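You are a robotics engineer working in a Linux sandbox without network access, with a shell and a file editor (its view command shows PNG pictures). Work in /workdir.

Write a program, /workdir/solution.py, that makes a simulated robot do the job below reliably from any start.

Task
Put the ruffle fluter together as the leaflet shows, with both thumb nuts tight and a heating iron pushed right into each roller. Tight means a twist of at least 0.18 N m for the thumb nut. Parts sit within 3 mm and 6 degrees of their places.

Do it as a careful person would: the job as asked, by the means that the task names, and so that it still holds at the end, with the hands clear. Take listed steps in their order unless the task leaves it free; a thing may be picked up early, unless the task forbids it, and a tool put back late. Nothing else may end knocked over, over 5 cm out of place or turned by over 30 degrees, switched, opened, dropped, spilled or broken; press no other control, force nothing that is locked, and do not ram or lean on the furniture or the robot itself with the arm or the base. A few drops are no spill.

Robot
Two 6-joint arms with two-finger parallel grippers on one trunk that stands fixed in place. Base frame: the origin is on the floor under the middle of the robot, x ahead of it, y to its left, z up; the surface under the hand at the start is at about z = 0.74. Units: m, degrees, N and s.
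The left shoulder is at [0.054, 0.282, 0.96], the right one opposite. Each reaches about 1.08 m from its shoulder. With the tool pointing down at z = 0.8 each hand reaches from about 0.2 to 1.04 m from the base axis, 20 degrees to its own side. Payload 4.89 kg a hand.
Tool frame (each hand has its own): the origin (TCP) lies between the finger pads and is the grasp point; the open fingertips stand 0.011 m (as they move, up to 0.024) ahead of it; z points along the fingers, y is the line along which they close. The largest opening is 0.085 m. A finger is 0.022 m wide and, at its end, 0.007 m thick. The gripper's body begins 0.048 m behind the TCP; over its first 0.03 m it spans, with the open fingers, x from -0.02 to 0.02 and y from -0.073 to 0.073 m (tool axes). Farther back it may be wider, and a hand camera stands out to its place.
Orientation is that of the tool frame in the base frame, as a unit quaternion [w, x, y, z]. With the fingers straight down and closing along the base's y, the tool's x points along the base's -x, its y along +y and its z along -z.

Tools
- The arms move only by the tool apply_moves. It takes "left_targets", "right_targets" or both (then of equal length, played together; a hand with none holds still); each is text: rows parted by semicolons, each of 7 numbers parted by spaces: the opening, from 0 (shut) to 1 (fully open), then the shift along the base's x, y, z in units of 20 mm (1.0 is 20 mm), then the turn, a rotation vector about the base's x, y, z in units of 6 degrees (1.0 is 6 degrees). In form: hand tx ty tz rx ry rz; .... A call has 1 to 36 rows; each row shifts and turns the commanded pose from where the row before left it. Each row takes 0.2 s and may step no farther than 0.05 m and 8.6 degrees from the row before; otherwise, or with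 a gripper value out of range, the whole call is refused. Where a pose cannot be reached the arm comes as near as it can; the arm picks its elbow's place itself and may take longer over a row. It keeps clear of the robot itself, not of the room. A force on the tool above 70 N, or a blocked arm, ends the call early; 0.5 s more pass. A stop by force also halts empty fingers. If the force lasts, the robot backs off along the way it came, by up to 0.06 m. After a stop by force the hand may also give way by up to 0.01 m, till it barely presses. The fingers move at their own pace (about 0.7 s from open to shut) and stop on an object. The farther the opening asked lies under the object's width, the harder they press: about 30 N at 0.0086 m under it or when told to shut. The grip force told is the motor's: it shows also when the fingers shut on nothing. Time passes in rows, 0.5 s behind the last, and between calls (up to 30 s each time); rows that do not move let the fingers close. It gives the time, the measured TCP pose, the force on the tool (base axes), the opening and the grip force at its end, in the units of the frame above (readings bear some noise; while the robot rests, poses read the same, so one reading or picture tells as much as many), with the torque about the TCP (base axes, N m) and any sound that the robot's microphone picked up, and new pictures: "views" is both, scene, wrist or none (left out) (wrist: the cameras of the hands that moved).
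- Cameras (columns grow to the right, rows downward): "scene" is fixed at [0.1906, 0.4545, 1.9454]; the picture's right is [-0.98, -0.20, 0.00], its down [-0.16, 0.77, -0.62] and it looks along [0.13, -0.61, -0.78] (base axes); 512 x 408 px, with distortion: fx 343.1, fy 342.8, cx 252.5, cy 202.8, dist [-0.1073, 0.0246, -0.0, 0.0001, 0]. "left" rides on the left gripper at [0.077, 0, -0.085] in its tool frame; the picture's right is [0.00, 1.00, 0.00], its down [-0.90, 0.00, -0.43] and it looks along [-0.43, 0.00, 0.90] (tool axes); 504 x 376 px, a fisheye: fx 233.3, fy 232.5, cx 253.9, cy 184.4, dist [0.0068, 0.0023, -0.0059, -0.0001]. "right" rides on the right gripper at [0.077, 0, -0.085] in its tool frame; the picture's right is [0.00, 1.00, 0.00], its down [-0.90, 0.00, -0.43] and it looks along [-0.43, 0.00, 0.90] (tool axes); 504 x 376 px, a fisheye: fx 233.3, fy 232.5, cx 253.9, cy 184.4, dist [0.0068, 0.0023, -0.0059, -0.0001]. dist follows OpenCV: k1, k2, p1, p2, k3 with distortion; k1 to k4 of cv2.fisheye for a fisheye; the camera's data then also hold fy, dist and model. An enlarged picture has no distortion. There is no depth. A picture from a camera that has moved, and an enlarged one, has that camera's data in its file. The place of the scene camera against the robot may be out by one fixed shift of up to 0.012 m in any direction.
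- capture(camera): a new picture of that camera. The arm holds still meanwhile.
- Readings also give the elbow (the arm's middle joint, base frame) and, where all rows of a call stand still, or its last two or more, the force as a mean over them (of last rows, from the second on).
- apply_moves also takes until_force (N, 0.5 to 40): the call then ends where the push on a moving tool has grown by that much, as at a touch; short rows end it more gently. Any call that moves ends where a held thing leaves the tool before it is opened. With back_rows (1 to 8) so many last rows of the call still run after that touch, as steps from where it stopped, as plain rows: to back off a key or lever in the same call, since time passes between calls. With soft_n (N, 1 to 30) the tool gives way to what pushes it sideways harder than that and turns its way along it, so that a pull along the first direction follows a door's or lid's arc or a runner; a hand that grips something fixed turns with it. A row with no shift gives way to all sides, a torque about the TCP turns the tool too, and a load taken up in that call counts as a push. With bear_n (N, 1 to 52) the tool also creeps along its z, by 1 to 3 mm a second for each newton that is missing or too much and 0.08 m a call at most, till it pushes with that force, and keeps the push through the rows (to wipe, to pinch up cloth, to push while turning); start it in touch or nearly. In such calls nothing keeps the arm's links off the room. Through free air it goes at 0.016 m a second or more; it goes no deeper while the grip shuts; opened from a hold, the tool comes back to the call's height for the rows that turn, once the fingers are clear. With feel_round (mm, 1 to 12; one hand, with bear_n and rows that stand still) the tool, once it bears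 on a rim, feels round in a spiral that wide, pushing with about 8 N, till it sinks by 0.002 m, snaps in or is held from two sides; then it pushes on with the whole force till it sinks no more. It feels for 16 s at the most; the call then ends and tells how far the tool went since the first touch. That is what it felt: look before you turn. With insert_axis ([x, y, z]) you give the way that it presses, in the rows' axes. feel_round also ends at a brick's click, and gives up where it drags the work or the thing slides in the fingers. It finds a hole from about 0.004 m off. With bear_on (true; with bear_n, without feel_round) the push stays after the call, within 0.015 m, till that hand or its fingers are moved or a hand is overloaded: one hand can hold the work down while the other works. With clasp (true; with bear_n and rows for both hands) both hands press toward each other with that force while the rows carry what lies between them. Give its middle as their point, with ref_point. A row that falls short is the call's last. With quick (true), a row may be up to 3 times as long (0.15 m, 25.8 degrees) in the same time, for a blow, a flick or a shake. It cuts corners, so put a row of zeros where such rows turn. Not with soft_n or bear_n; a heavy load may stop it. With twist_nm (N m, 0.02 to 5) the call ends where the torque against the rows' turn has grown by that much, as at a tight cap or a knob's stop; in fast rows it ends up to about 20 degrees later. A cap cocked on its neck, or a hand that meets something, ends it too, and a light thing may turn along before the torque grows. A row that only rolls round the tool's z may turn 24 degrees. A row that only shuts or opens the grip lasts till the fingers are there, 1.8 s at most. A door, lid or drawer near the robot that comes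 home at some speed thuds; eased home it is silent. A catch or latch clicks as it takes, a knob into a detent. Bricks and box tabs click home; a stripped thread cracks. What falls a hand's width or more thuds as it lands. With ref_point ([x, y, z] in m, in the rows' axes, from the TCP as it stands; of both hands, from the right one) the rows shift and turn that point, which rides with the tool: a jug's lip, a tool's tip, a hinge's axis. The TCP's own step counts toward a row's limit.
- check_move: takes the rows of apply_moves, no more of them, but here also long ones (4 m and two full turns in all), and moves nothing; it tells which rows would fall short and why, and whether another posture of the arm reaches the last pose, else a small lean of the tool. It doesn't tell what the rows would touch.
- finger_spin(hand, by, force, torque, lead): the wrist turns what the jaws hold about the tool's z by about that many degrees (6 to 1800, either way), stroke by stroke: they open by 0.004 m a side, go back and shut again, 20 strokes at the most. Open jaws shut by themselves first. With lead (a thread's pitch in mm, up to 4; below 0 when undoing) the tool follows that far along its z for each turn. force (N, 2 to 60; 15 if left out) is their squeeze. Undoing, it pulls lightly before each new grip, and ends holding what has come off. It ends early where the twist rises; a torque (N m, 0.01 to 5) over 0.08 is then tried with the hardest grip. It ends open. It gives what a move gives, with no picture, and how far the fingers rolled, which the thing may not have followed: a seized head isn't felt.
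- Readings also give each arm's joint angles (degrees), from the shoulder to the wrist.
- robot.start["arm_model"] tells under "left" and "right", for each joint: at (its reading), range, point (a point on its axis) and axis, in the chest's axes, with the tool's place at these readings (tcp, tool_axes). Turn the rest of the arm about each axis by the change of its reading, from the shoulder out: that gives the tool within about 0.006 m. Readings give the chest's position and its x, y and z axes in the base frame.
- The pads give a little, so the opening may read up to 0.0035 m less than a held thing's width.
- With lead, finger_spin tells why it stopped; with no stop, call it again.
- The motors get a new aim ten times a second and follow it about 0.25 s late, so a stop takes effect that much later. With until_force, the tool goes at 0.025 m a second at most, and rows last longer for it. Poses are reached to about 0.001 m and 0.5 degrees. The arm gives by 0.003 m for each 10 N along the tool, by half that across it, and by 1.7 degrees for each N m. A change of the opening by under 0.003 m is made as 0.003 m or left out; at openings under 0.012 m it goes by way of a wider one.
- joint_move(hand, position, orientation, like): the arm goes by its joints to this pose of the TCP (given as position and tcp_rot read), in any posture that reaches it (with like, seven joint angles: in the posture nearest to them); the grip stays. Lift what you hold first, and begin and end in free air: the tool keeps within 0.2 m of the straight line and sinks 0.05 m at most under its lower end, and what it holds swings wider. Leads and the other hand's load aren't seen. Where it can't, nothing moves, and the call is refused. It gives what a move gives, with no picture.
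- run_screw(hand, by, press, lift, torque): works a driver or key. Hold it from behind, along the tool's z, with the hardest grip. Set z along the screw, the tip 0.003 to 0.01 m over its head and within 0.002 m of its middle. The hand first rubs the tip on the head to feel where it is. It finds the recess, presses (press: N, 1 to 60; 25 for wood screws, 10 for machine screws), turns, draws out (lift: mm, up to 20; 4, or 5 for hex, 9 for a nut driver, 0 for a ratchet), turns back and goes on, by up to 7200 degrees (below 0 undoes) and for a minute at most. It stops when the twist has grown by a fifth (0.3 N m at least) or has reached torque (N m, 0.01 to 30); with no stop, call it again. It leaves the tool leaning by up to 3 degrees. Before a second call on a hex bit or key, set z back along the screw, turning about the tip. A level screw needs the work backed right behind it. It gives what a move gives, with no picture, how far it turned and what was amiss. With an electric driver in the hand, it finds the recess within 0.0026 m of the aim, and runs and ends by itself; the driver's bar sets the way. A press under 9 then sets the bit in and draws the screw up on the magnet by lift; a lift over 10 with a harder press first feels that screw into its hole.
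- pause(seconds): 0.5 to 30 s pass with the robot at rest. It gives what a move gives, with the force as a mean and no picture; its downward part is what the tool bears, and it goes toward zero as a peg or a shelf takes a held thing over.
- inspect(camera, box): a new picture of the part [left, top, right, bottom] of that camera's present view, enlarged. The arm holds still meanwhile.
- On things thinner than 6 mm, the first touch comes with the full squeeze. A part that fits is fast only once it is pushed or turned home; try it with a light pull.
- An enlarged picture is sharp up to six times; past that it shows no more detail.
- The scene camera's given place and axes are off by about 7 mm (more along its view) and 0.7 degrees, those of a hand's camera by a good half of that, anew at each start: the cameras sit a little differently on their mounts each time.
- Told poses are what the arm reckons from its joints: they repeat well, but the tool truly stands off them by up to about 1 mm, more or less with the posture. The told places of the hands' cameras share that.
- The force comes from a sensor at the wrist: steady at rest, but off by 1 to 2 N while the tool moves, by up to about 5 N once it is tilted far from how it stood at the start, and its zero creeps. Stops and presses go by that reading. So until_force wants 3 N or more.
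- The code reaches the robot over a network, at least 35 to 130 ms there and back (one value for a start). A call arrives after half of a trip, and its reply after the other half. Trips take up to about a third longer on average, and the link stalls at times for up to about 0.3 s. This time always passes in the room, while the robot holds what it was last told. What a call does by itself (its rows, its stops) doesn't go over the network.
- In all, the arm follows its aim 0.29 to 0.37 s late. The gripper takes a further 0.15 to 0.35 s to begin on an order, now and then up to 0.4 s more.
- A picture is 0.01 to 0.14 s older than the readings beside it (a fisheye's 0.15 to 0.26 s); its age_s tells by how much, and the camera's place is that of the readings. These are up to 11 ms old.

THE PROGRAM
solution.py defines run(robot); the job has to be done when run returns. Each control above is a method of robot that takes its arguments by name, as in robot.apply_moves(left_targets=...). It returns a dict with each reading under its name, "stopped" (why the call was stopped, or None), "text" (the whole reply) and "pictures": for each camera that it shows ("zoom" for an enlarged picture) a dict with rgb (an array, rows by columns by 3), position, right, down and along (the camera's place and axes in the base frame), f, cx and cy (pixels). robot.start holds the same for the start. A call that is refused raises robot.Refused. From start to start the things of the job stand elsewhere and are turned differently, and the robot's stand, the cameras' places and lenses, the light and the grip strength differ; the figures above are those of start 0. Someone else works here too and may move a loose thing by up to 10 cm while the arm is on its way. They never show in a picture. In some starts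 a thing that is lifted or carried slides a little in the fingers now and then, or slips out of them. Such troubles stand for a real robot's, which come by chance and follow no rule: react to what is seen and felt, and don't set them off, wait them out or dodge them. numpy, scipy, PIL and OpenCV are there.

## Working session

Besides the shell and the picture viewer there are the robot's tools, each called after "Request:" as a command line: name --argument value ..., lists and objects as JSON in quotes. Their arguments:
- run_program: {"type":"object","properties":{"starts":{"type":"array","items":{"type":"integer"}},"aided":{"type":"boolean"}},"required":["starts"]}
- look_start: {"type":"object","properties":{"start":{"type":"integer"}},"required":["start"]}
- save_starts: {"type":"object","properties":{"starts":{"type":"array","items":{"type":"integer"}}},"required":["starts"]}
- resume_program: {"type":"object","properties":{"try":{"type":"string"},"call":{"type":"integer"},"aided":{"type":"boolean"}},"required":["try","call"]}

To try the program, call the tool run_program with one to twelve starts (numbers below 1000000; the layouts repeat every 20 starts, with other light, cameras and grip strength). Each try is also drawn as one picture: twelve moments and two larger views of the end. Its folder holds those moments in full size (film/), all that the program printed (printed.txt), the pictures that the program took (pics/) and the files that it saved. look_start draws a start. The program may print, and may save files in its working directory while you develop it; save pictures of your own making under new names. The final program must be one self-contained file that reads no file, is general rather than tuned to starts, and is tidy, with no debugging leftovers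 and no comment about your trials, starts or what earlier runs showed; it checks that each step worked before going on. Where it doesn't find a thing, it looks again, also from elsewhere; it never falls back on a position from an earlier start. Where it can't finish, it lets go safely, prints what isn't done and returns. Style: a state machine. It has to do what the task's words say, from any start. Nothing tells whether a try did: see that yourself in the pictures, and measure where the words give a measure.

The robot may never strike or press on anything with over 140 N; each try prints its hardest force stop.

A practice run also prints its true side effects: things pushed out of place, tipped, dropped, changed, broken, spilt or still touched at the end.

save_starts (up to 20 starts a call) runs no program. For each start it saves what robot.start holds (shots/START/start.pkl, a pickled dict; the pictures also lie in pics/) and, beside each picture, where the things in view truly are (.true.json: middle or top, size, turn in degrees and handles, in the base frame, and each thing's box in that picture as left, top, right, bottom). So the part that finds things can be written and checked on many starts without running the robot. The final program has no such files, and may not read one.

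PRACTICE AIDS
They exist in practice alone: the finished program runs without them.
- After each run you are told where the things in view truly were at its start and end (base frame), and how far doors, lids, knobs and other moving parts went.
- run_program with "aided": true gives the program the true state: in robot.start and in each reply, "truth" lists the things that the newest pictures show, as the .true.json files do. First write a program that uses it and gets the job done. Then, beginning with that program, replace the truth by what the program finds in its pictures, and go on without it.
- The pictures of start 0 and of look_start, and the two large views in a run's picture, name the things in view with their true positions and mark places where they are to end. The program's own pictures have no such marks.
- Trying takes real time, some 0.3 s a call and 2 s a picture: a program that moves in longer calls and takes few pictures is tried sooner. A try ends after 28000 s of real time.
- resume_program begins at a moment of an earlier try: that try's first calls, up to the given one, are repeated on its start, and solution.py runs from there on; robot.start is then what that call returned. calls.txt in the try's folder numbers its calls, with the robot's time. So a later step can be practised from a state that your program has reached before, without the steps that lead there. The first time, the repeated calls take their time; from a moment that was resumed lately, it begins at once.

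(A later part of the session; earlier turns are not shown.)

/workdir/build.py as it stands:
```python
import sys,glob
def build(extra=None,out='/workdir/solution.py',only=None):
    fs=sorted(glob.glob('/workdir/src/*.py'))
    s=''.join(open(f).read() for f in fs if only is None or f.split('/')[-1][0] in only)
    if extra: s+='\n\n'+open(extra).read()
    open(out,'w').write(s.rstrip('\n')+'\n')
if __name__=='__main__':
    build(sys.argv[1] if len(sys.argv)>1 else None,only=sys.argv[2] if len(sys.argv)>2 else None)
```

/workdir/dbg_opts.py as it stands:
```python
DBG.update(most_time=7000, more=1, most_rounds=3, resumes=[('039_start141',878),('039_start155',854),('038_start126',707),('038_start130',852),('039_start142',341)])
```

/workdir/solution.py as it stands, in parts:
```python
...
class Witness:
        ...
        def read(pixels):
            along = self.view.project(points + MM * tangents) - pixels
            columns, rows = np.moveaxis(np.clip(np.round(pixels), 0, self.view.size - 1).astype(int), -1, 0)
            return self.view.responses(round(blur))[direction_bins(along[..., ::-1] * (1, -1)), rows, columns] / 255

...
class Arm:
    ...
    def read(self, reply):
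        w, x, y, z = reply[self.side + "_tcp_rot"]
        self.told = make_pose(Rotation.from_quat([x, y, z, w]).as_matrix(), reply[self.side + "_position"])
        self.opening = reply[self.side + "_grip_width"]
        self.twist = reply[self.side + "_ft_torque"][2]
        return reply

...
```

```bash
cd /workdir && cat src/f_scene.py
```

```text
# ---------------------------------------------------------------- what is on the table

@dataclass(eq=False)
class Thing:
    kind: Kind
    pose: np.ndarray
    quality: float = 1.0    # how well the pictures bore it out

    @property
    def body(self):
        return self.kind.shape, self.pose

    @property
    def middle(self):
        return carry(self.pose, self.kind.shape.middle)

    @property
    def hull(self):
        return carry(self.pose, self.kind.shape.hull)

    def distance(self, other, most):
        return separation(*self.body, *other.body, most)


class Ground:
    """A map of the table: where it is free, and how high the unknown things on it may stand."""

    CORNER, CELLS, CELL = np.array([0.2, -0.62]), (200, 250), 5 * MM
    STEEPNESS = (1.75, 3.5)

    def __init__(self, views, level, bodies, earlier=None):
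        self.level = level
        steps = np.moveaxis(np.indices(self.CELLS), 0, -1)
        self.places = np.dstack([self.CORNER + steps * self.CELL, np.full(self.CELLS, level)])
        seen, bare, explained = np.zeros((3, *self.CELLS), np.uint8)
        for view in views:
            pixels = view.project(self.places)
            inside = view.inside(pixels)
            columns, rows = np.round(pixels[inside]).astype(int).T
            seen[inside] |= 1 - view.silhouette([view.gripper], 6)[rows, columns]
            bare[inside] |= view.bare(level)[rows, columns]
            explained[inside] |= view.silhouette(bodies, 10)[rows, columns]
        if earlier:
            bare |= earlier.free & (seen == 0)
        free = cv2.morphologyEx(bare | explained, cv2.MORPH_CLOSE, np.ones((2, 2), np.uint8))
        pieces = cv2.connectedComponents(cv2.morphologyEx(free, cv2.MORPH_OPEN, disc(1)), connectivity=4)[1]
        self.free = pieces == np.bincount(pieces[pieces > 0], minlength=2).argmax()
        self.depths = distance_transform_edt(~self.free, self.CELL)
        table = self.places[self.free & (bare > 0)]
        rise = distance_transform_edt(~self.free, np.multiply(self.STEEPNESS, self.CELL))
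        on_or_beyond = self.outline(np.vstack([table, table + X]))
        self.heights = np.where(on_or_beyond & ~self.free, np.minimum(rise + 5 * MM, 0.24), 0)

    def cells(self, points):
        cells = np.round((points[:, :2] - self.CORNER) / self.CELL).astype(np.int32)
        return np.clip(cells, 0, np.subtract(self.CELLS, 1)).astype(np.int32)

    def outline(self, points):
        """The cells within the convex hull of the points."""
        hull = cv2.convexHull(np.ascontiguousarray(self.cells(points)[:, ::-1]))
        return cv2.fillConvexPoly(np.zeros(self.CELLS, np.uint8), hull, 1) > 0

    def depth(self, point):
        """How far a point is from where the table is free."""
        return self.depths[tuple(self.cells(point[None])[0])]

    def clearance(self, points):
        """The table's level is well known, so that a small gap to it counts for more."""
        heights = self.heights[tuple(self.cells(points).T)]
        above = points[:, 2] - self.level
        return np.where(heights > 0, (above - heights) / 2, 2 * above).min()


class Scene:
    """What is known of the table and the things on it."""

    def __init__(self):
        self.frame = self.rack = self.ground = self.workplace = None
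        self.steps, self.loose, self.fitted = leaflet_steps(), [], {}

    @property
    def undone(self):
        return [step for step in self.steps if step not in self.fitted]

    def lacks(self, kind):
        """Whether fewer parts of the kind are known than are still needed."""
        return sum(thing.kind is kind for thing in self.loose) < sum(step.kind is kind for step in self.undone)

    def in_fluter(self, thing):
        """The thing's pose in the fluter's axes."""
        return inverse(self.frame.pose) @ thing.pose

    def leads_to(self, thing, step):
        """Whether the thing is in the step's place or on its way into it."""
        return thing.kind is step.kind and any(variant.is_under_way(self.in_fluter(thing)) for variant in step.variants())

    def on_the_way(self, step):
        return [thing for thing in self.loose if self.leads_to(thing, step)]

    def is_begun(self, thing):
        return any(self.leads_to(thing, step) for step in self.undone)

    def has_room(self, thing):
        """Whether the thing is above the table and no known thing takes up the same place. A part may sit
        on a stud or in a bore that is meant for it."""
        core = carry(thing.pose, np.vstack([(corners + corners.mean(0)) / 2 for corners in thing.kind.shape.corners]))
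        passed = (RACK, CRANK, PLAIN) if thing.kind is IRON else (RACK,)
        others = [other for other in (self.loose if self.is_begun(thing) else self.things()) if other.kind not in passed]
        return core[:, 2].min() > self.level - 4 * MM and all(
            other.kind.shape.distance(carry(inverse(other.pose), core), MM) > -2 * MM
            and other.distance(thing, MM) > -4 * MM for other in others)

    @property
    def level(self):
        return self.frame.pose[2, 3] if self.frame else 0.74

    def things(self, without=None):
        return [thing for thing in (self.frame, self.rack, *self.fitted.values(), *self.loose)
                if thing and thing is not without]

    def bodies(self, without=None):
        return [thing.body for thing in self.things(without)]

    def clearance(self, bodies, most, without=None):
        """The bodies' least distance from anything, if it is under `most`."""
        room = most
        for shape, pose in bodies if self.ground else ():
            room = min(room, self.ground.clearance(carry(pose, shape.ribs)))
            for other in self.bodies(without):
                if room > 0:
                    room = min(room, separation(shape, pose, *other, room))
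        return room

    def free_spots(self, thing):
        """Spots on the table for the thing, among the other parts; the roomy and near ones first.
        Gives for each the ways (direction up, pose) in which the thing fits there."""
        kind, ground, free = thing.kind, self.ground, self.ground.free.copy()
        for other in self.things(without=thing):
            free &= ~ground.outline(other.hull)
        room = distance_transform_edt(free, ground.CELL)
        off_frame = np.linalg.norm(ground.places - self.frame.middle, axis=2)
        merit = (np.minimum(room - kind.shape.radius, 0.06) + 0.3 * np.minimum(off_frame, 0.2)
                 - 0.05 * np.linalg.norm(ground.places - thing.middle, axis=2)
                 - 0.3 * np.maximum(np.linalg.norm(ground.places - (0.58, 0, self.level), axis=2), 0.2))
        left = self.workplace & (room > 25 * MM)
        while left.any():
            spot = ground.places[left][merit[left].argmax()]
            left &= np.linalg.norm(ground.places - spot, axis=2) > 0.08
            ways = [(up, kind.lying(up, self.level, spot, yaw)) for up in kind.ups for yaw in range(0, 360, 45)]
            ways = [way for way in ways if room[tuple(ground.cells(carry(way[1], kind.shape.ribs)).T)].min() > 12 * MM]
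            if ways:
                yield ways


class Hands:
    """The two arms. Only one of them is out over the table at a time."""

    def __init__(self, robot, scene):
        self.arms = [Arm(robot, side) for side in ("right", "left")]
        self.scene = scene

    def route(self, arm, goal, load):
        """Up, across and down, no higher than is needed to pass over everything."""
        def clear(pose):
            bodies = arm.bodies(pose, max(arm.opening, arm.asked)) + [(shape, pose @ grasp) for shape, grasp in load]
            return self.scene.clearance(bodies, 0.02) > 0.014

        def raised(pose):
            return next((above for above in (moved(pose, up * Z) for up in np.arange(0, 0.25, 0.012)) if clear(above)), pose)

        distance, angle = gap(arm.pose, goal)
        if distance < 0.012 and angle < 10:
            return [goal]
        ends = raised(arm.pose), raised(goal)
        for height in self.scene.level + np.arange(0.07, 0.37, 0.02):
            start, end = (at_height(pose, max(height, pose[2, 3])) for pose in ends)
            if all(clear(pose) for pose in arm.way(start, end, 0.02)):
                break
        return [start, end, goal]

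    def travel(self, arm, goal, load=()):
        """Takes the hand to the goal. Its load is a list of shapes with their poses in the tool's axes."""
        for other in self.arms:
            if other is not arm:
                self.park(other)
        arm.go(*self.route(arm, goal, load))

    def park(self, arm):
        if gap(arm.pose, arm.home)[0] > 0.02:
            arm.go(*self.route(arm, arm.home, ()))

    def look(self, arm, points, margin, without=None):
        view = arm.look(points, margin)
        view.hiders = [view.gripper, *self.scene.bodies(without)]
        return view

    def can_stand(self, arm, pose):
        return arm.slack(pose) > 0.01 and self.scene.clearance(arm.bodies(pose, FULL_OPENING), 0.03) > 0.025

    def look_from(self, stands, point, radius, without=None):
        """A picture from the first of the stands (arm, tool pose) that is within reach and clear."""
        for arm, pose in stands:
            if self.can_stand(arm, pose):
                with contextlib.suppress(OutOfReach):
                    self.travel(arm, pose)
                    return self.look(arm, point, radius, without)
        raise Trouble("there is no place to look from")

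    def look_about(self, arms, point, radius, distance, slant, azimuth):
        """A picture from that side (see Arm.viewpoint), or from as near to it as a hand gets."""
        changes = sorted(itertools.product(range(len(arms)), (0, 1, 2), range(0, 61 - slant, 5), (1, 0.7, 0.4, 0)),
                         key=lambda c: 20 * c[0] + 12 * c[1] + c[2] + abs(azimuth) * (1 - c[3]) / 2)
        return self.look_from(((arms[k], arms[k].viewpoint(point, distance + 0.04 * farther, slant + more, azimuth * share))
                               for k, farther, more, share in changes), point, radius)

    def nearest_first(self, point):
        """The arms, the one that has the shorter way to the point first."""
        return sorted(self.arms, key=lambda arm: np.linalg.norm(arm.pose[:3, 3] - point))

    def looks_at(self, thing, distance, margin, ways):
        """Pictures from different sides, first from that which shows most of the thing and of where it
        is along those ways."""
        shape, others = thing.kind.shape, self.scene.bodies(without=thing)
        stands, middle = [], thing.middle
        for (rank, arm), farther, slant, azimuth in itertools.product(enumerate(self.nearest_first(middle)), (0, 1),
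                                                                      (5, 20, 35, 50), range(-120, 121, 30)):
            pose = arm.viewpoint(middle, distance + 0.06 * farther, slant, azimuth)
            eye = arm.camera(pose)[:3, 3]
            points = carry(thing.pose, shape.outline(carry(inverse(thing.pose), eye))[0])[::3]
            shown = (~hidden(points, eye, others)).sum()
            across = np.linalg.norm(np.cross(unit(eye - middle), ways), axis=1).prod()
            stands.append((shown * across * 0.75 ** (rank + farther) * (1 - abs(azimuth) / 900), arm, pose))
        stands = [stand[1:] for stand in sorted(stands, key=lambda stand: -stand[0])]
        while stands:
            view = self.look_from(stands, middle, shape.radius + margin, without=thing)
            yield view
            stands = [(arm, pose) for arm, pose in stands
                      if angle_between(arm.camera(pose)[:3, 3] - middle, view.eye - middle) > 30 and self.can_stand(arm, pose)]
```

```bash
cd /workdir && cat src/ff_survey.py
```

```text
# ---------------------------------------------------------------- finding the parts

FLAT = (3, 3, 0, 0, 0, 6)    # leeway of a thing whose height and tilt are known
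LYING = (3, 3, 0.5, 0.3, 0.3, 6)
ANYHOW = (4, 4, 8, 8, 8, 8)
MAYBE, LIKELY, SURE = 0.42, 0.5, 0.7    # quality of a find


def all_yaws(kind, up, rough):
    if kind is NUT and up[2]:
        return [0]
    return np.arange(0, 360, np.degrees(2.2 * rough / kind.shape.radius))


def likeliest(things):
    return max(things, key=lambda thing: thing.quality)


def rated(views, kind, fit):
    """The fit as a thing. Its quality tells of its edges, its colour and how much of it shows."""
    ribs = carry(fit.pose, kind.shape.ribs[::3])
    shown = min(views[0].inside(views[0].project(ribs)).mean(),
                3 * max(1 - hidden(ribs, view.eye, view.hiders).mean() for view in views))
    quality = 0.65 * fit.share + 0.35 * np.mean([view.stands_out(kind, fit.pose) for view in views])
    return Thing(kind, fit.pose, quality * min(1, 0.55 + shown / 2))


def find(views, kind, *arguments, **options):
    return likeliest(rated(views, kind, fit) for fit in fits_from(views, kind.shape, *arguments, **options))


def in_fingers(view, shape, pose, tool, doubt):
    """Fits a held part, which may have sunk or turned between the pads. One picture tells little of
    depth, so that a slide is believed only if it fits better by `doubt`, and a level one by twice that."""
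    closing, pads = tool[:3, 1], carry(tool, (0, 0, 0.015))
    level = unit(np.cross(Z, closing))
    down, shown = np.cross(level, closing), unit(np.cross(pads - view.eye, closing))
    likely = unit(shown @ down * down + shown @ level * level / 6)
    step = np.degrees(2 * MM / np.linalg.norm(carry(pose, shape.hull) - pads, axis=1).max())

    def fitted(starts, leeway, way, **options):
        axes = np.column_stack([np.cross(closing, way), closing, way])
        return best_fit([view], shape, starts, leeway, axes=axes, centre=pads, **options)

    starts = [moved(pose, aside * MM * closing) for aside in (-1.6, -0.8, 0, 0.8, 1.6)]
    pose = fitted(starts, (0, 0.5, 0, 1, 0, 1), down, rough=MM).pose
    fit = fitted([pose], (0, 0.5, 3, 1, 5, 1), likely, rough=0.7 * MM)
    for shifts, gain in (([0], doubt), ((-6, -3, 0, 3, 6), 2 * doubt)):
        starts = [moved(swung(pose, pads, closing, k * step), (x * level + z * down) * MM)
                  for k in range(-7, 8) for x in shifts for z in range(-4, 11, 2)]
        if fit.share + gain < 0.92:
            other = fitted(starts, (max(shifts), 0.5, 3, 1, 5, 1), down, rough=MM, tries=6)
            fit = other if other.share > fit.share + gain else fit
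    return fit


def either_way(views, thing, leeway, slide=8 * MM):
    """Fits a thing anew where it lies, or turned over if that fits clearly better."""
    kind = thing.kind
    others = [flip for flip in flips(kind.shape.middle) if all(gap(flip, twin)[1] > 1 for twin in kind.twins)]
    same, *turned = (best_fit(views, kind.shape, [thing.pose @ flip], leeway, slide) for flip in [np.eye(4), *others])
    return best([same, *(fit for fit in turned if fit.merit > same.merit + 12)])


def shaken(views, thing):
    """Tries starts all round a thing's pose, as long as that gives a better one."""
    step = np.degrees(3 * MM / thing.kind.shape.radius)
    for _ in range(3):
        middle, across = thing.middle, np.cross(Z, thing.pose[:3, 0]) + 1e-6
        starts = [moved(swung(swung(thing.pose, middle, across, pitch * step), middle, Z, yaw * step), up * 4 * MM * Z)
                  for yaw in range(-2, 3) for pitch in range(-2, 3) for up in (-1, 0, 1)]
        last, thing = thing, likeliest([thing, find(views, thing.kind, starts, ANYHOW, 6 * MM, tries=8)])
        if thing.quality < last.quality + 0.02:
            break
    return thing


def with_crank(views, roller):
    """The roller as the crank roller, if a crank shows at one of its ends."""
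    for view in views:
        view.hiders.append(roller.body)
    starts = [roller.pose @ end @ spin for end in END_FOR_END for spin in all_round(X, 6)]
    crank = find(views, CRANK_ARM, starts, (1, 1, 1, 4, 1, 1), axes=roller.pose[:3, :3], tries=6)
    for view in views:
        view.hiders.pop()
    if crank.quality < MAYBE:
        return roller
    start = min(starts, key=lambda pose: gap(pose, crank.pose)[1])
    return Thing(CRANK, refine(views, CRANK.shape, start, (1, 1, 1, 4, 1, 1), 2 * MM, start[:3, :3]), roller.quality)


def search(view, kind, level, ups, known=(), ground=None):
    """Fits the kind, lying on that level, to each patch of its colour and about its size."""
    shape = kind.shape
    narrow, wide, long = np.sort(shape.size)
    slender, rough = long > 2 * wide, max(1.5 * MM, shape.radius / 25)
    for middle, direction, length, width in view.patches(kind.tints, level + shape.size[2] / 2, 2 * long, known):
        if length < 0.45 * long or width < 0.3 * narrow or ground and ground.depth(middle) > wide / 2 + 15 * MM:
            continue
        lengthwise = direction + np.array([[0, -3, 3], [180, 177, 183]])
        yield likeliest(find([view], kind, [kind.lying(up, level, middle, yaw) for yaw in yaws],
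                             LYING, abs(length - long) / 2 + 0.25 * wide, rough) for up in ups
                        for yaws in (lengthwise if slender and length > 1.8 * width else [all_yaws(kind, up, rough)]))


def swarm(witnesses, shape, centre, extent, count=6000):
    """Poses of the shape that the witnesses speak for, the best first. Random poses within that extent
    of the centre are sifted and scattered ever less."""
    random = np.random.default_rng(0)
    turns, places = Rotation.random(count, random), centre + random.uniform(-1, 1, (count, 3)) * extent
    for spread in np.geomspace(10 * MM, 0.7 * MM, 20):
        turns = Rotation.from_rotvec(random.normal(0, spread / shape.radius, (count, 3))) * turns
        places = places + random.normal(0, spread, (count, 3))
        axes, some = turns.as_matrix().transpose(0, 2, 1), random.choice(len(shape.points), 50)
        ribs = 0.9 * (random.choice(shape.ribs, 40) - shape.middle) @ axes + places[:, None]
        points, tangents = (shape.points[some] - shape.middle) @ axes + places[:, None], shape.tangents[some] @ axes
        scores = 0
        for witness in witnesses:
            blur = spread / 2 * witness.view.scale(centre)
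            scores += witness.colour(ribs, blur) * (1 + 3 * witness.edges(points, tangents, blur))
        kept = np.tile(np.argsort(-scores)[:count // 8], 8)
        turns, places = turns[kept], places[kept]
    return [make_pose(axes, place) @ shift(*-shape.middle) for axes, place in zip(turns.as_matrix(), places)]


class Surveyor:
    """Looks over the table and enters what it finds in the scene."""

    # Each round looks from other places: the shift of the tiles, the slant and the azimuth.
    ROUNDS = (((0, 0), 5, 0), ((-0.06, 0.07), 15, 45), ((0.05, -0.07), 15, -45))

    def __init__(self, hands):
        self.hands, self.scene = hands, hands.scene
        self.rounds = 0

    def survey(self):
        """Finds the loose parts anew, other than those that are on their way into the fluter."""
        scene, again = self.scene, self.scene.workplace is not None
        views = self.take_tiles()
        if not scene.frame:
            self.measure_frame(views)
        scene.loose = list(filter(scene.is_begun, scene.loose))
        scene.ground = Ground(views, scene.level, scene.bodies(), scene.ground)
        kinds = (CRANK, PLAIN, YOKE, FEED, IRON, NUT, HALF, DOUBLE, BUFFER)
        for kind in kinds:
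            self.take_in(kind, self.lying_as_usual(views, kind), trusted=kind not in (CRANK, PLAIN, IRON))
        self.find_rack(views)
        if again and any(map(scene.lacks, kinds)):
            frame_views = self.look_in_frame(kinds)
            for kind in kinds:
                self.take_in(kind, self.fallen(views + frame_views, kind))
                self.take_in(kind, self.perched(frame_views, kind))
        scene.ground = Ground(views, scene.level, scene.bodies(), scene.ground)
        if not again:
            scene.workplace = scene.ground.outline(np.vstack([thing.hull for thing in scene.things()]))

    def seek(self, kind, point):
        """Looks round a point for a part that has left it."""
        scene, point = self.scene, np.array([*point[:2], self.scene.level + 0.02])
        off_frame = np.abs(carry(inverse(scene.frame.pose), point)[:2])
        frame_views = self.look_in_frame([kind]) if (off_frame < (0.1, 0.06)).all() else []
        if scene.lacks(kind):
            arms = self.hands.nearest_first(point)
            views = [self.hands.look_about(arms, point, 0.15, 0.38, *side) for side in ((5, 0), (25, 60), (25, -60))]
            self.take_in(kind, self.lying_as_usual(views, kind))
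            if scene.lacks(kind) and not frame_views and np.linalg.norm(off_frame) < 0.2:
                frame_views = self.look_in_frame([kind])
            self.take_in(kind, self.fallen(views + frame_views, kind))
            if frame_views:
                self.take_in(kind, self.perched(frame_views, kind))
            self.take_in(kind, self.perched(views, kind, point))

    def look_in_frame(self, kinds):
        """Looks for parts that have stuck on the way to their places. Gives the pictures."""
        views = self.circle_frame(self.hands.nearest_first(self.scene.frame.middle)[0])
        for kind in kinds:
            self.take_in(kind, self.stuck(views, kind), trusted=kind is IRON)
        return views

    def take_tiles(self):
        (dx, dy), slant, azimuth = self.ROUNDS[self.rounds % len(self.ROUNDS)]
        self.rounds += 1
        views = []
        for arm, rows in zip(self.hands.arms, ((-0.31, -0.07), (0.41, 0.17))):
            own = []
            for x, y in (*((x, rows[0]) for x in (0.43, 0.67, 0.91)), *((x, rows[1]) for x in (0.91, 0.67, 0.43))):
                point = np.array([x + dx, y + dy, self.scene.level + 0.01])
                own.append(self.hands.look_about([arm], point, 0.15, 0.4, slant, azimuth))
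            if arm.sight.table_colour is None:
                arm.sight.learn_colour(own)
            views += own
        return views

    def circle_frame(self, arm):
        sides = (0.26, 25, 90), (0.28, 5, 45), (0.26, 42, 0), (0.28, 5, -45), (0.26, 25, -90)
        return [self.hands.look_about([arm], self.scene.frame.middle, 0.115, *side) for side in sides]

    def measure_frame(self, views):
        """Finds the frame, and by it how each camera sits on its hand."""
        scene = self.scene
        found = [thing for view in views for thing in search(view, FRAME, scene.level, [Z])]
        if not found:
            raise Trouble("the frame is not to be seen")
        try:
            rough = likeliest(found).pose
            scene.frame = Thing(FRAME, shift(*rough[:2, 3], scene.level) @ turn(Z, heading(rough[:3, 0])))
            scene.ground = Ground(views, scene.level, scene.bodies())
            poses = {}
            for arm in self.hands.nearest_first(scene.frame.middle):
                close_views = self.circle_frame(arm)
                for view in close_views:
                    view.hiders = [view.gripper]
                poses[arm] = calibrate(close_views, scene.frame.pose)
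            scene.frame = Thing(FRAME, between(*poses.values(), 0.5))
            for arm, pose in poses.items():
                arm.sight.offset = (scene.frame.pose - pose)[:3, 3]
        except Trouble:
            scene.frame = None
            raise

    def on_levels(self, views, kind, levels, any_way_up=False):
        """What may be a part of that kind that lies so high above the table, the best first."""
        scene, kind, found = self.scene, PLAIN if kind is CRANK else kind, []
        ups = kind.ups if any_way_up else kind.ups[:kind.usual]
        alike = [thing.body for thing in scene.things() if set(thing.kind.tints) & set(kind.tints)]
        for view, level in itertools.product(views, levels):
            view.hiders = [view.gripper, *scene.bodies()]
            found += search(view, kind, scene.level + level * MM, ups, alike, scene.ground)
        return sorted(found, key=lambda thing: -thing.quality)

    def lying_as_usual(self, views, kind):
        yield from self.on_levels(views, kind, [{IRON: 27, PLAIN: 15, CRANK: 15}.get(kind, 0)])

    def stuck(self, views, kind):
        """What may be a part that sits somewhere on the way to its place, straight or askew. An iron
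        in its bore shows none of its colour and is known by its edges alone."""
        scene, tilt = self.scene, np.degrees(5 * MM / kind.shape.radius)
        sought = PLAIN if kind is CRANK else kind
        for view in views:
            view.hiders = [view.gripper, *scene.bodies()]
        for step in [step for step in scene.undone if step.kind is kind][:2]:
            starts = [scene.frame.pose @ swung(pose, carry(pose, kind.shape.middle), axis, k * tilt)
                      for pose in map(step.before, np.arange(0, step.lead_in, 4 * MM))
                      for axis, k in ((X, 0), *itertools.product((X, Y, Z), (-2, -1, 1, 2)))]
            fits = fits_from(views, sought.shape, starts, ANYHOW, rough=2 * MM, tries=8)
            if kind is IRON and best(fits).merit > 25:
                yield Thing(IRON, best(fits).pose)
            else:
                yield likeliest(rated(views, sought, fit) for fit in fits)

    def perched(self, views, kind, point=None):
        """What may be a part that lies anyhow, on other things or against them: round that point of the
        table, or else on the fluter."""
        scene, kind = self.scene, PLAIN if kind is CRANK else kind
        things, tints = scene.things(), ("grey", "brown") if kind is IRON else kind.tints
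        centre, height = (scene.frame.middle, 0.07) if point is None else (point, 0.02)
        for _ in range(2):
            poses = swarm([Witness(view, tints, things) for view in views], kind.shape, centre, (0.11, 0.11, height))
            for view in views:
                view.hiders = [view.gripper, *scene.bodies()]
            starts = [pose @ flip for pose in poses[:300:6] for flip in flips(kind.shape.middle)]
            things.append(shaken(views, find(views, kind, starts, ANYHOW, 4 * MM, 2 * MM, tries=8)))
            yield replace(things[-1], quality=MAYBE)

    def fallen(self, views, kind):
        """What may be a part that lies any way up on the table or on the frame's plate."""
        yield from self.on_levels(views, kind, (0, 12), any_way_up=True)

    def take_in(self, kind, guesses, trusted=False):
        """Enters the guesses that prove true, until no part of the kind is lacking. Only a clear and
        trusted find goes without a closer look."""
        scene, refuted = self.scene, []
        for guess in guesses if scene.lacks(kind) else ():
            if guess.quality < MAYBE or not scene.has_room(guess) or any(guess.distance(other, MM) < 0 for other in refuted):
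                continue
            thing = guess if trusted and guess.quality > SURE else self.examine(guess)
            if thing.quality > LIKELY and scene.has_room(thing) and scene.lacks(thing.kind):
                scene.loose.append(thing)
            else:
                refuted.append(guess)
            if not scene.lacks(kind) or len(refuted) > 3:
                break

    def examine(self, guess):
        """Measures a thing close up, from above and from its side."""
        kind, level, middle = guess.kind, self.scene.level, guess.middle
        shape, slender = kind.shape, kind in (PLAIN, IRON)
        views = [next(self.hands.looks_at(guess, 0.2 + shape.radius / 2, 0.045 if slender else 0.02, ways))
                 for ways in ([X, Y] * 3, [Z] + [guess.pose[:3, 0]] * 3 * slender)]
        found = [find(views, kind, [guess.pose], ANYHOW, 6 * MM)]
        if slender:
            flat = likeliest(find(views[:1], kind, [swung(guess.pose, middle, Z, end + yaw) for yaw in np.arange(-9, 10, 1.5)],
                                  (4, 4, 8, 0, 0, 4), 20 * MM, 2 * MM, tries=4) for end in (0, 180))
            middle, across = flat.middle, np.cross(Z, flat.pose[:3, 0])
            starts = [moved(swung(flat.pose, middle, across, pitch), (level + height * MM - middle[2]) * Z)
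                      for height in range(5, 52, 4) for pitch in range(-12, 13, 3)]
            found.append(find(views, kind, starts, ANYHOW, 12 * MM, 2 * MM, tries=5))
        else:
            found += [find(views, kind, [kind.lying(up, level + z, middle, yaw) for yaw in all_yaws(kind, up, 1.5 * MM)
                                         for z in (0, 12 * MM)], ANYHOW, 10 * MM) for up in kind.ups]
        thing = likeliest(list(filter(self.scene.has_room, found)) or found)
        thing = shaken(views, rated(views, kind, either_way(views, thing, ANYHOW)))
        return with_crank(views, thing) if kind is PLAIN else thing

    def find_rack(self, views):
        """The rack has the table's colour; it is sought under the things that lie up in the air."""
        scene, starts = self.scene, [self.scene.rack.pose] if self.scene.rack else []
        for thing in scene.loose:
            if thing.kind in (PLAIN, CRANK, IRON) and thing.pose[2, 3] > scene.level + 0.03:
                base = at_height(shift(*thing.pose[:3, 3]), scene.level) @ turn(Z, heading(thing.pose[:3, 0]))
                slots = ((51, 52.3), (51, 97.5)) if thing.kind is IRON else ((0, 0), (0, -60))
                starts += [base @ shift(x * MM) @ end @ shift(y=-y * MM) for x, y in slots for end in END_FOR_END]
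        if starts:
            middle = np.median([start[:3, 3] for start in starts], axis=0)
            near = sorted(views, key=lambda view: np.linalg.norm(view.project(middle) - view.centre))[:3]
            for view in near:
                view.hiders = [view.gripper, *scene.bodies(without=scene.rack)]
            scene.rack = Thing(RACK, best_fit(near, RACK.shape, starts, FLAT, 8 * MM, 2 * MM).pose)
```

```bash
cd /workdir && cat src/g_plan.py
```

```text
# ---------------------------------------------------------------- planning a move

HOVER = 35 * MM      # how far before a part the hand stops to look at it
LET_GO = 7 * MM      # how much the fingers open to let go
MISS = 15            # the cost of a pose for each time that it has failed
FREE_SPOT = "free spot"
IN_THE_OPEN = "in the open"


@dataclass
class Plan:
    arm: Arm
    thing: Thing
    grip: Grip
    opening: float      # of the fingers on their way to the part
    goal: Step
    stand_off: float    # how far before its place the part is let go
    cost: float


def tightness(grip, room, slack):
    """The cost of little room round the hand and of little slack in the arm's reach. Shut fingers
    only ever feel their way, and may graze."""
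    if room < (2 if grip.width else 0.2) * MM or slack < 4 * MM:
        return np.inf
    return 0.12 * max(0, 9 - room / MM) ** 2 + 0.08 * max(0, 40 - slack / MM)


class Planner:
    """Chooses a hand and a grip with which a part can be both taken and put in its place."""

    def __init__(self, hands):
        self.arms, self.scene = hands.arms, hands.scene

    def taking(self, arm, thing, grip):
        """The cost of taking the thing by that grip, and the opening with which to come."""
        tool = thing.pose @ grip.tool
        way_in = [tool @ shift(z=-back) for back in (0, HOVER / 2, HOVER)]
        way_out = [moved(tool, up * Z) for up in (0, 0.02, 0.045, 0.09)]
        slack = min(arm.slack(pose) for pose in way_in + way_out)
        if np.isinf(tightness(grip, 1, slack)):
            return np.inf, 0
        room = self.scene.clearance([body for pose in way_out for body in arm.bodies(pose, grip.width)], 9 * MM, thing)
        options = []
        for spare in (12 * MM, 7 * MM) if grip.width else (0,):
            bodies = [body for pose in way_in for body in arm.bodies(pose, grip.width + spare)]
            own = not grip.width or separation(*bodies[0], *thing.body, 4 * MM) > 2.5 * MM
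            cost = tightness(grip, own * self.scene.clearance(bodies, room, thing), slack)
            options.append((cost + (spare < 0.01) * 1.5 + MISS * arm.misses(tool), grip.width + spare))
        return min(options)

    def putting(self, arm, thing, grip, goal):
        """The cost of putting the thing in that place by that grip, and the stand-off at which to let go."""
        frame = self.scene.frame.pose
        tool, back = frame @ goal.place @ grip.tool, -frame[:3, :3] @ goal.way_in
        slack = min(arm.slack(pose) for pose in (tool, moved(tool, back * goal.lead_in + 0.05 * Z)))
        if goal.screwed:
            slack = min(slack, (100 - abs(arm.linkage(tool)[2])) * MM)
        offsets = [*np.arange(goal.lead_in, goal.may_slide + 2 * MM, -0.015), *np.arange(goal.may_slide, -MM / 2, -2 * MM)]
        options, room, misses = [(np.inf, 0)], 9 * MM, arm.misses(moved(tool, back * goal.lead_in))
        for offset in offsets:
            if np.isinf(tightness(grip, room, slack)):
                break
            pose = moved(tool, back * offset)
            bodies = [arm.bodies(pose, grip.width)[0], *arm.bodies(pose, grip.width and grip.width + LET_GO)]
            room = self.scene.clearance(bodies, room, thing)
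            if offset < goal.may_slide + MM / 2:
                options.append((tightness(grip, room, slack) + 0.2 * offset / MM + MISS * misses, offset))
        return min(options)

    def plan(self, thing, goals, grips=None):
        """The cheapest way to bring the thing to one of the goals, or None."""
        grips = grips or thing.kind.grips
        tools = np.array([grip.tool for grip in grips])
        taken = thing.pose @ tools
        put = self.scene.frame.pose @ np.array([goal.place for goal in goals])[:, None] @ tools
        tilt_taken, tilt_put = (np.degrees(np.arccos(np.clip(-poses[..., 2, 2], -1, 1))) for poses in (taken, put))
        least = ((tilt_taken / 25) ** 2 + (tilt_put / 25) ** 2 + [grip.cost for grip in grips]
                 + np.array([[goal.cost] for goal in goals]))
        least[(np.maximum(tilt_taken, tilt_put) > 62) | (tilt_put > [[3 if goal.screwed else 90] for goal in goals])] = np.inf
        takings, puttings, chosen = {}, {}, None
        for g, k in zip(*np.unravel_index(np.argsort(least, axis=None), least.shape)):
            if least[g, k] >= (chosen.cost - 0.3 if chosen else np.inf):
                break
            for arm in self.arms:
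                if (arm, k) not in takings:
                    takings[arm, k] = self.taking(arm, thing, grips[k])
                cost, opening = takings[arm, k]
                cost += least[g, k]
                if cost < (chosen.cost if chosen else np.inf):
                    key = arm, grips[k].width, *np.round(put[g, k].ravel() / MM).astype(int)
                    if key not in puttings:
                        puttings[key] = self.putting(arm, thing, grips[k], goals[g])
                    extra, stand_off = puttings[key]
                    if cost + extra < (chosen.cost if chosen else np.inf):
                        chosen = Plan(arm, thing, grips[k], opening, goals[g], stand_off, cost + extra)
        return chosen

    def places_for(self, step, thing):
        """The ways in which the thing may go into the step's place. The crank may hang askew at first."""
        begun = [variant for variant in step.variants() if variant.is_under_way(self.scene.in_fluter(thing))]
        if step.kind is CRANK and not begun:
            return [replace(step, place=step.place @ turn(X, roll), cost=abs(roll)) for roll in range(-180, 180, 15)]
        return begun[:1] or step.variants()

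    def rests_for(self, thing, step=None):
        """For a few spots in turn, the ways to lay the thing there; cheapest are those that leave it the
        right way up for the step."""
        kind, to_frame = thing.kind, inverse(self.scene.frame.pose)
        wanted = [(step.place @ twin)[2, :3] for twin in kind.twins] if step else kind.ups[:kind.usual]
        spins = all_round(X) if kind in (PLAIN, IRON) else [np.eye(4)]
        for ways in itertools.islice(self.scene.free_spots(thing), 4):
            yield [Step(FREE_SPOT, kind, to_frame @ pose @ spin, 30 * MM, 2 * MM,
                        cost=min(angle_between(up, good) for good in wanted) / 3) for up, pose in ways for spin in spins]

    def rest_for_held(self, arm, thing, grip):
        """A place on the table for a part that is already held by that grip, or None."""
        for rests in self.rests_for(thing):
            tilts = [angle_between(-Z, (rest.place @ grip.tool)[:3, 2]) for rest in rests]
            costs = {rest: rest.cost + (tilt / 25) ** 2 + self.putting(arm, thing, grip, rest)[0]
                     for rest, tilt in zip(rests, tilts) if tilt < min(tilts) + 30}
            if np.isfinite(min(costs.values())):
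                return min(costs, key=costs.get)
        return None

    def set_aside(self, thing, step=None):
        return next(filter(None, (self.plan(thing, rests) for rests in self.rests_for(thing, step))), None)

    def with_fingertips(self, thing, goals):
        """A plan to move the thing by setting the shut fingers on its top."""
        hull, presses = thing.hull, []
        top = hull[hull[:, 2] > hull[:, 2].max() - 2 * MM].mean(0)
        leans = (0, 0), *itertools.product((12, 25, 40), range(0, 360, 45))
        for yaw, (lean, side) in itertools.product(range(0, 360, 30), leans):
            axes = tool_axes(yaw, np.radians(lean) * carry(turn(Z, side), X))
            place = top + lean / 4 * MM * Z - tip_reach(0) * axes[:, 2]
            presses.append(Grip(inverse(thing.pose) @ make_pose(axes, place), 0))
        return goals and self.plan(thing, [replace(goal, may_slide=0) for goal in goals], presses)

    def press_home(self, thing, step):
        """A plan to push a part down that has stuck in its fork."""
        goal = self.places_for(step, thing)[0]
        thing.pose = self.scene.frame.pose @ goal.before(goal.short_by(self.scene.in_fluter(thing)))
        return self.with_fingertips(thing, [goal])

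    def draw_out(self, thing):
        """A plan to drag a thing clear that is too hemmed in to be gripped."""
        def room(by):
            there = Thing(thing.kind, moved(thing.pose, by + 2 * MM * Z))
            return min(there.distance(other, 0.02) for other in scene.things(without=thing))

        scene, goals = self.scene, []
        for way in (carry(spin, 0.04 * X) for spin in all_round(Z, 30)):
            free = scene.ground.depth(thing.middle + way) == 0
            if free and min(room(share * way) for share in (0.1, 0.25, 0.5, 0.75, 1)) > min(room(0 * way), MM) - MM / 2:
                outward = np.linalg.norm((thing.middle + way - scene.frame.middle)[:2])
                goals.append(Step(IN_THE_OPEN, thing.kind, inverse(scene.frame.pose) @ moved(thing.pose, way), 30 * MM,
                                  cost=(0.3 - outward - room(way)) / (3 * MM)))
        return self.with_fingertips(thing, goals)

    def next_move(self, step):
        """The next move towards the step: the step itself, or what makes way for it."""
        def cheapest(plans):
            return min(filter(None, plans), key=lambda plan: plan.cost, default=None)

        scene = self.scene
        placed = Thing(step.kind, scene.frame.pose @ step.place)
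        at_place = [thing for thing in scene.loose if thing.distance(placed, 0.03) < 0.015]
        begun = scene.on_the_way(step)
        parts = (begun or [thing for thing in at_place if thing.kind is step.kind]
                 or [thing for thing in scene.loose if thing.kind is step.kind])
        if not parts:
            raise Trouble(f"no {step.kind.name} is to be seen")
        in_the_way = [thing for thing in at_place if thing.kind is not step.kind]
        neighbours = [other for other in scene.loose for part in parts
                      if other.kind is not step.kind and other.distance(part, 0.05) < 0.04]
        plan = (cheapest(map(self.set_aside, in_the_way)) or cheapest(map(self.draw_out, in_the_way))
                or cheapest(self.plan(part, self.places_for(step, part)) for part in parts)
                or cheapest(self.press_home(part, step) for part in begun if step.may_slide)
                or cheapest(self.set_aside(part, step) for part in parts)
                or cheapest(map(self.set_aside, neighbours)) or cheapest(map(self.draw_out, parts)))
        if not plan:
            raise Trouble(f"the {step.kind.name} cannot be taken where it lies")
        return plan
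```

```bash
cd /workdir && cat src/h_job.py
```

```text
# ---------------------------------------------------------------- the job

SQUEEZE = 9 * MM        # how far under a part's width the fingers are driven
FIRM = 0.3              # N m, the twist to which a thumb nut is turned, if the fingers can give it
TIGHT = 0.21            # N m, the least reading that makes sure of the 0.18 N m asked for
PITCH = 1.0             # mm, of the studs
MOST_MOVES = 30         # moves and setbacks for one step; a survey counts as three


class State(enum.Enum):
    SURVEY = enum.auto()
    SEEK = enum.auto()
    CHOOSE = enum.auto()
    PICK = enum.auto()
    DRAG = enum.auto()
    PRESS = enum.auto()
    CARRY = enum.auto()
    LINE_UP = enum.auto()
    INSERT = enum.auto()
    CENTRE = enum.auto()
    TIGHTEN = enum.auto()
    LET_GO = enum.auto()
    CHECK = enum.auto()
    RECOVER = enum.auto()
    FINISH = enum.auto()
    END = enum.auto()


class Job:
    """The state machine. Each state is a method of its name, which gives the next state."""

    def __init__(self, robot):
        self.robot, self.scene = robot, Scene()
        self.hands = Hands(robot, self.scene)
        self.surveyor, self.planner = Surveyor(self.hands), Planner(self.hands)
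        self.plan = None
        self.grasp = None       # the pose of the held part in the tool's axes
        self.fluter = None      # the pose of the frame as the working hand last saw it
        self.driven = None      # the name of the step whose part the hand has just driven home
        self.moves = self.tries = self.most_fitted = 0

    def run(self):
        state = State.SURVEY
        while state is not State.END:
            try:
                state = getattr(self, state.name.lower())()
            except (Trouble, self.robot.Refused) as trouble:
                print(f"{state.name}: {trouble}")
                self.moves += 1
                state = (State.END if state is State.FINISH
                         else State.FINISH if self.moves > MOST_MOVES + 3 else State.RECOVER)
        undone = [step.name for step in self.scene.undone]
        print("Not done: " + ", ".join(undone) if undone else "The fluter is put together.")

    # ---- what the states share

    @property
    def arm(self):
        return self.plan.arm

    @property
    def load(self):
        return [(self.plan.thing.kind.shape, self.grasp)]

    @property
    def way_in(self):
        return self.fluter[:3, :3] @ self.plan.goal.way_in

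    @property
    def held_pose(self):
        """The held part's pose in the fluter's axes."""
        return inverse(self.fluter) @ self.arm.pose @ self.grasp

    @property
    def actual_grip(self):
        return replace(self.plan.grip, tool=inverse(self.grasp))

    def holding(self):
        return self.grasp is not None and -4.5 * MM < self.arm.opening - self.plan.grip.width < 2 * MM

    def tool_for(self, before):
        """The tool pose that puts the held part that far before its goal."""
        return self.fluter @ self.plan.goal.before(before) @ inverse(self.grasp)

    def short_of_goal(self):
        return self.plan.goal.short_by(self.held_pose)

    def frame_in(self, view):
        """The frame's pose as that picture shows it; the hand's own errors drop out against it."""
        known, hiders = self.scene.frame.pose, view.hiders
        view.hiders = [body for body in hiders if body[0] is not FRAME.shape]
        fit = best_fit([view], FRAME.shape, [known], (1.5, 1.5, 0, 0, 0, 0), tries=1)
        view.hiders = hiders
        return fit.pose if fit.share > 0.5 and gap(fit.pose, known)[0] < 3 * MM else known

    def seen_on_way(self, views):
        """Measures how far the part has got on the way to its goal, in the first picture that shows it
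        clearly or else in the best. Gives whether it shows there."""
        thing, goal, most = self.plan.thing, self.plan.goal, 0.45
        for count, view in enumerate(views, 1):
            self.fluter = self.frame_in(view)
            starts = [self.fluter @ goal.before(distance) @ spin for distance in np.arange(-2 * MM, goal.lead_in, 2 * MM)
                      for spin in (all_round(X) if thing.kind is CRANK else [np.eye(4)])]
            fit = best_fit([view], thing.kind.shape, starts, (*(1 + 2 * abs(goal.way_in)), 3, 3, 3),
                           axes=self.fluter[:3, :3], tries=4)
            if thing.kind is HALF:
                fit = either_way([view], Thing(HALF, fit.pose), (1, 1, 1, 3, 3, 3), slide=0)
            if fit.share > most:
                most, pose = fit.share, inverse(self.fluter) @ fit.pose
                if goal.is_under_way(pose):
                    pose[:3, 3] = goal.before(goal.short_by(pose))[:3, 3]
                thing.pose = self.scene.frame.pose @ pose
            if most > (0.62 if count < 3 else 0.45):
                break
        return most > 0.45

    def see_held(self):
        """Measures how the part lies in the fingers."""
        arm, plan, kind = self.arm, self.plan, self.plan.thing.kind
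        arm.rest()
        if not self.holding():
            raise Trouble(f"the {kind.name} has slipped out")
        held = Thing(kind, arm.pose @ self.grasp)
        view = self.hands.look(arm, held.hull, 15 * MM)
        fit = in_fingers(view, plan.grip.shape or kind.shape, held.pose, arm.pose, 0.02 if self.tries % 2 else 0.1)
        if fit.share < 0.35:
            raise Trouble(f"the {kind.name} does not show in the fingers")
        self.grasp = inverse(arm.pose) @ fit.pose
        distance, angle = gap(self.actual_grip.tool, plan.grip.tool)
        if distance > 5 * MM or angle > 6:
            cost, plan.stand_off = self.planner.putting(arm, plan.thing, self.actual_grip, plan.goal)
            if np.isinf(cost):
                raise Trouble(f"the {kind.name} has slid too far in the fingers")

    def lay_down(self):
        """Lays the held part on a free spot, or else on what is under it."""
        arm, plan = self.arm, self.plan
        rest = self.moves <= MOST_MOVES + 1 and self.planner.rest_for_held(arm, plan.thing, self.actual_grip)
        if rest:
            plan.goal = rest
            self.hands.travel(arm, self.tool_for(rest.lead_in), self.load)
        arm.feel(at_height(arm.pose, self.scene.level), 5)

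    def release(self, back):
        """Opens the fingers and draws them off in that direction."""
        arm, plan = self.arm, self.plan
        plan.thing.pose, self.grasp = self.scene.frame.pose @ self.held_pose, None
        self.scene.loose.append(plan.thing)
        arm.set_opening(max(arm.opening, plan.grip.width + LET_GO))
        arm.go(moved(arm.pose, back * 0.03), step=0.015)

    # ---- the states

    def survey(self):
        self.moves += 3
        self.surveyor.survey()
        return State.CHOOSE

    def seek(self):
        """Looks for the part that is no longer where it was last known."""
        lost, self.plan = self.plan.thing, None
        self.scene.loose.remove(lost)
        self.surveyor.seek(lost.kind, lost.middle)
        return State.SURVEY if self.scene.lacks(lost.kind) else State.CHOOSE

    def choose(self):
        """Ticks off the present step if its part is home, or else plans the next move towards it."""
        scene, self.plan = self.scene, None
        if not scene.undone:
            return State.FINISH
        step = scene.undone[0]
        for thing in scene.on_the_way(step):
            home = any(variant.is_home(scene.in_fluter(thing)) for variant in step.variants())
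            if home and (step.may_slide or self.driven == step.name):
                scene.loose.remove(thing)
                scene.fitted[step] = Thing(step.kind, scene.frame.pose @ step.place)
                if len(scene.fitted) > self.most_fitted:
                    self.most_fitted, self.moves = len(scene.fitted), 0
                return State.CHOOSE
        if self.moves >= MOST_MOVES:
            return State.FINISH
        self.moves += 1
        self.plan, self.driven = self.planner.next_move(step), None
        self.fluter, self.tries = scene.frame.pose, 0
        return State.PICK

    def pick(self):
        arm, thing, grip = self.arm, self.plan.thing, self.plan.grip
        shape, known = thing.kind.shape, thing.pose
        under_way = self.plan.goal.is_under_way(self.scene.in_fluter(thing))
        arm.asked = min(self.plan.opening, FULL_OPENING)
        self.hands.travel(arm, known @ grip.tool @ shift(z=-HOVER))
        view = self.hands.look(arm, thing.middle, shape.radius + 12 * MM, without=thing)
        if under_way:
            self.seen_on_way([view])
        else:
            fit = either_way([view], thing, FLAT)
            if fit.share < 0.45:
                raise Trouble(f"the {thing.kind.name} is not where it was seen")
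            thing.pose = fit.pose
        distance, angle = gap(known, thing.pose)
        if distance > 4 * MM or angle > 7 and thing.kind is not NUT:
            return State.CHOOSE
        pose = self.fluter @ self.scene.in_fluter(thing)
        tool = moved(pose @ grip.tool, (0 if grip.width else 5 * MM) * Z)
        arm.go(tool @ shift(z=-0.8 * HOVER), step=0.01)
        if arm.feel(tool, 6):
            arm.missed.append(tool)
            arm.go(tool @ shift(z=-HOVER), step=0.01)
            raise Trouble(f"the fingers met something on their way to the {thing.kind.name}")
        if not grip.width:
            return State.PRESS if under_way else State.DRAG
        arm.trim(tool)
        arm.set_opening(grip.width - SQUEEZE)
        self.grasp = inverse(arm.pose) @ pose
        self.grasp = moved(self.grasp, (inverse(grip.tool) - self.grasp)[:3, 3] * Y)
        self.scene.loose.remove(thing)
        if not self.holding():
            arm.missed.append(tool)
            raise Trouble(f"the fingers did not shut on the {thing.kind.name}")
        if under_way:
            return State.INSERT
        arm.go(moved(arm.pose, 0.03 * Z), step=0.01)
        return State.CARRY

    def drag(self):
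        arm, thing = self.arm, self.plan.thing
        way = (self.scene.frame.pose @ self.plan.goal.place - thing.pose)[:3, 3]
        if not arm.feel(moved(arm.pose, -0.016 * Z), 4):
            raise Trouble(f"the fingers did not come down on the {thing.kind.name}")
        arm.move(moved(arm.pose, way), step=4 * MM, bear_n=5, insert_axis=[0, 0, -1])
        arm.go(moved(arm.pose, 0.03 * Z), step=0.01)
        thing.pose = moved(thing.pose, way)
        return State.SEEK

    def press(self):
        """Pushes a part down that has stuck in its fork."""
        start, short = self.arm.pose, self.plan.goal.short_by(self.scene.in_fluter(self.plan.thing))
        self.arm.feel(moved(start, (short + 0.01) * self.way_in), 12)
        self.arm.go(start @ shift(z=-HOVER), step=0.01)
        return State.CHECK

    def carry(self):
        self.see_held()
        self.hands.travel(self.arm, self.tool_for(self.plan.goal.lead_in + 4 * MM), self.load)
        return State.LINE_UP

    def line_up(self):
        arm, goal = self.arm, self.plan.goal
        self.see_held()
        if goal.name != FREE_SPOT:
            held = Thing(goal.kind, arm.pose @ self.grasp)
            view = self.hands.look(arm, held.middle, max(goal.kind.shape.radius + 8 * MM, 40 * MM))
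            view.hiders.append(held.body)
            self.fluter = self.frame_in(view)
        arm.trim(self.tool_for(goal.lead_in))
        return State.INSERT

    def insert(self):
        arm, goal, stand_off = self.arm, self.plan.goal, self.plan.stand_off
        enough = 10 * MM if goal.screwed else stand_off + (6 if goal.may_slide or self.tries else 2.5) * MM
        arm.feel(self.tool_for(stand_off or -6 * MM), 8)
        if self.holding() and self.short_of_goal() > enough and not goal.may_slide and goal.kind is not IRON:
            arm.wriggle(self.way_in)
        if not self.holding():
            raise Trouble(f"the {goal.kind.name} has slipped out")
        if self.short_of_goal() < enough:
            return State.TIGHTEN if goal.screwed else State.CENTRE if goal.centred else State.LET_GO
        self.tries += 1
        arm.go(moved(arm.pose, (self.short_of_goal() - goal.lead_in - 2 * MM) * self.way_in), step=0.01)
        if self.tries > 3:
            raise Trouble(f"the {goal.kind.name} does not go in")
        return State.LINE_UP

    def centre(self):
        """Feels for both ends of a roller's play and leaves it midway, so that the next bearings pass its barrel."""
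        arm, along = self.arm, self.fluter[:3, 0]
        start, ends = moved(arm.pose, 0.5 * MM * Z), []
        for side in (1, -1):
            arm.move(moved(start, side * 6 * MM * along), step=0.6 * MM, until_force=4)
            ends.append((arm.pose - start)[:3, 3] @ along)
        arm.trim(moved(start, np.mean(ends) * along), 0.25 * MM)
        return State.LET_GO

    def tighten(self):
        """Takes the nut anew, square to its stud, and spins it down. The spin overrates the twist,
        so that slow strokes follow, in which the wrist measures it."""
        arm, plan = self.arm, self.plan
        short, most = self.short_of_goal(), 0
        arm.set_opening(plan.grip.width + LET_GO)
        self.grasp = inverse(plan.grip.tool)
        arm.trim(self.tool_for(short))
        for _ in range(11):
            if most > TIGHT / 2 or arm.spin(FIRM, PITCH):
                arm.set_opening(plan.grip.width + LET_GO)
                arm.trim(self.tool_for(0))
                most = max(most, arm.wrench(FIRM))
            if most >= FIRM:
                break
        if most < TIGHT:
            raise Trouble("the thumb nut does not get tight")
        return State.LET_GO

    def let_go(self):
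        self.driven = self.plan.goal.name
        self.release(-self.way_in)
        return State.CHECK

    def check(self):
        """Measures where the part has come to rest. A bearing that stays up sits on the barrel of a
        roller, which then has to be centred again."""
        scene, goal, thing = self.scene, self.plan.goal, self.plan.thing
        thing.pose = scene.frame.pose @ goal.before(max(0, goal.short_by(scene.in_fluter(thing)) - goal.may_slide))
        views = self.hands.looks_at(thing, 0.2, 0.025, [self.way_in])
        if not self.seen_on_way(itertools.islice(views, 6)):
            print(f"CHECK: the {thing.kind.name} is not to be seen in its place")
            return State.SEEK
        rollers = [step for step in scene.fitted if step.centred]
        pose = scene.in_fluter(thing)
        stuck = goal.is_under_way(pose) and goal.short_by(pose) > (8 if self.plan.grip.width else 2.5) * MM
        if stuck and rollers and thing.kind in (HALF, DOUBLE):
            scene.loose.append(scene.fitted.pop(rollers[-1]))
        return State.CHOOSE

    def recover(self):
        """Frees the hand. The part that it was after is then looked for where it last was."""
        if not self.plan:
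            return State.FINISH if self.moves >= MOST_MOVES else State.SURVEY
        pose = self.scene.in_fluter(self.plan.thing) if self.grasp is None else self.held_pose
        under_way = self.plan.goal.is_under_way(pose)
        if self.grasp is not None:
            self.arm.rest()
            if self.holding() and not under_way:
                self.lay_down()
            self.release(-self.way_in if under_way else Z)
        return State.FINISH if self.moves >= MOST_MOVES else State.CHECK if under_way else State.SEEK

    def finish(self):
        for arm in self.hands.arms:
            self.hands.park(arm)
        return State.END


def run(robot):
    Job(robot).run()
```

```bash
cd /workdir && python3 build.py && python3 - <<'E'
import ast,re,collections
s=open('solution.py').read()
t=ast.parse(s)
names=collections.Counter(re.findall(r'[A-Za-z_][A-Za-z_0-9]*',s))
defs=set()
for n in ast.walk(t):
    if isinstance(n,(ast.FunctionDef,ast.ClassDef)): defs.add(n.name)
    if isinstance(n,ast.Name) and isinstance(n.ctx,ast.Store): defs.add(n.id)
    if isinstance(n,ast.Attribute) and isinstance(n.ctx,ast.Store): defs.add(n.attr)
    if isinstance(n,ast.alias): defs.add((n.asname or n.name).split('.')[0])
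print('once:',[d for d in defs if names[d]==1])
# unused locals / args
for f in ast.walk(t):
    if isinstance(f,ast.FunctionDef):
        loads={n.id for n in ast.walk(f) if isinstance(n,ast.Name) and isinstance(n.ctx,ast.Load)}
        st={n.id for n in ast.walk(f) if isinstance(n,ast.Name) and isinstance(n.ctx,ast.Store)}|{a.arg for a in f.args.args}
        u=st-loads-{'_','self'}
        if u: print(f.name,u)
L=s.split('\n')
print(len(L), 'long:',[(i+1,len(l)) for i,l in enumerate(L) if len(l)>120])
for i,l in enumerate(L):
    if l.startswith('# -----'): print(i+1,repr(L[i-3][:30]),repr(L[i-2]),repr(L[i-1]))
print([l for l in L if 'print' in l or 'open(' in l])
E
python3 -m pyflakes solution.py 2>&1 | head; python3 -m pycodestyle --max-line-length=130 solution.py 2>&1 | head
```

```text
once: ['insert', 'press', 'recover', 'pick', 'tighten', 'choose', 'let_go', 'check', 'line_up']
2235 long: [(519, 125), (740, 126), (927, 122), (1238, 122), (1251, 121), (1312, 125), (1356, 124), (1381, 127), (1657, 125), (1675, 127), (1762, 123), (1783, 126), (1817, 121), (1991, 121)]
32 '    """An arm could not get to' '' ''
108 '                     a[:3, 3] ' '' ''
244 '    return covered' '' ''
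424 '    return shape.finish()' '' ''
578 '    ]' '' ''
955 '        values = robust_step(e' '    sight.mount = twist(values[:6])' '    return frame_at(values)'
1144 '        return make_pose(axes,' '' ''
1384 '                      if angle' '' ''
1704 '            scene.rack = Thing' '' ''
1890 '        return plan' '' ''
['                print(f"{state.name}: {trouble}")', '        print("Not done: " + ", ".join(undone) if undone else "The fluter is put together.")', '            print(f"CHECK: the {thing.kind.name} is not to be seen in its place")']
python3.13: No module named pyflakes
python3.13: No module named pycodestyle
```

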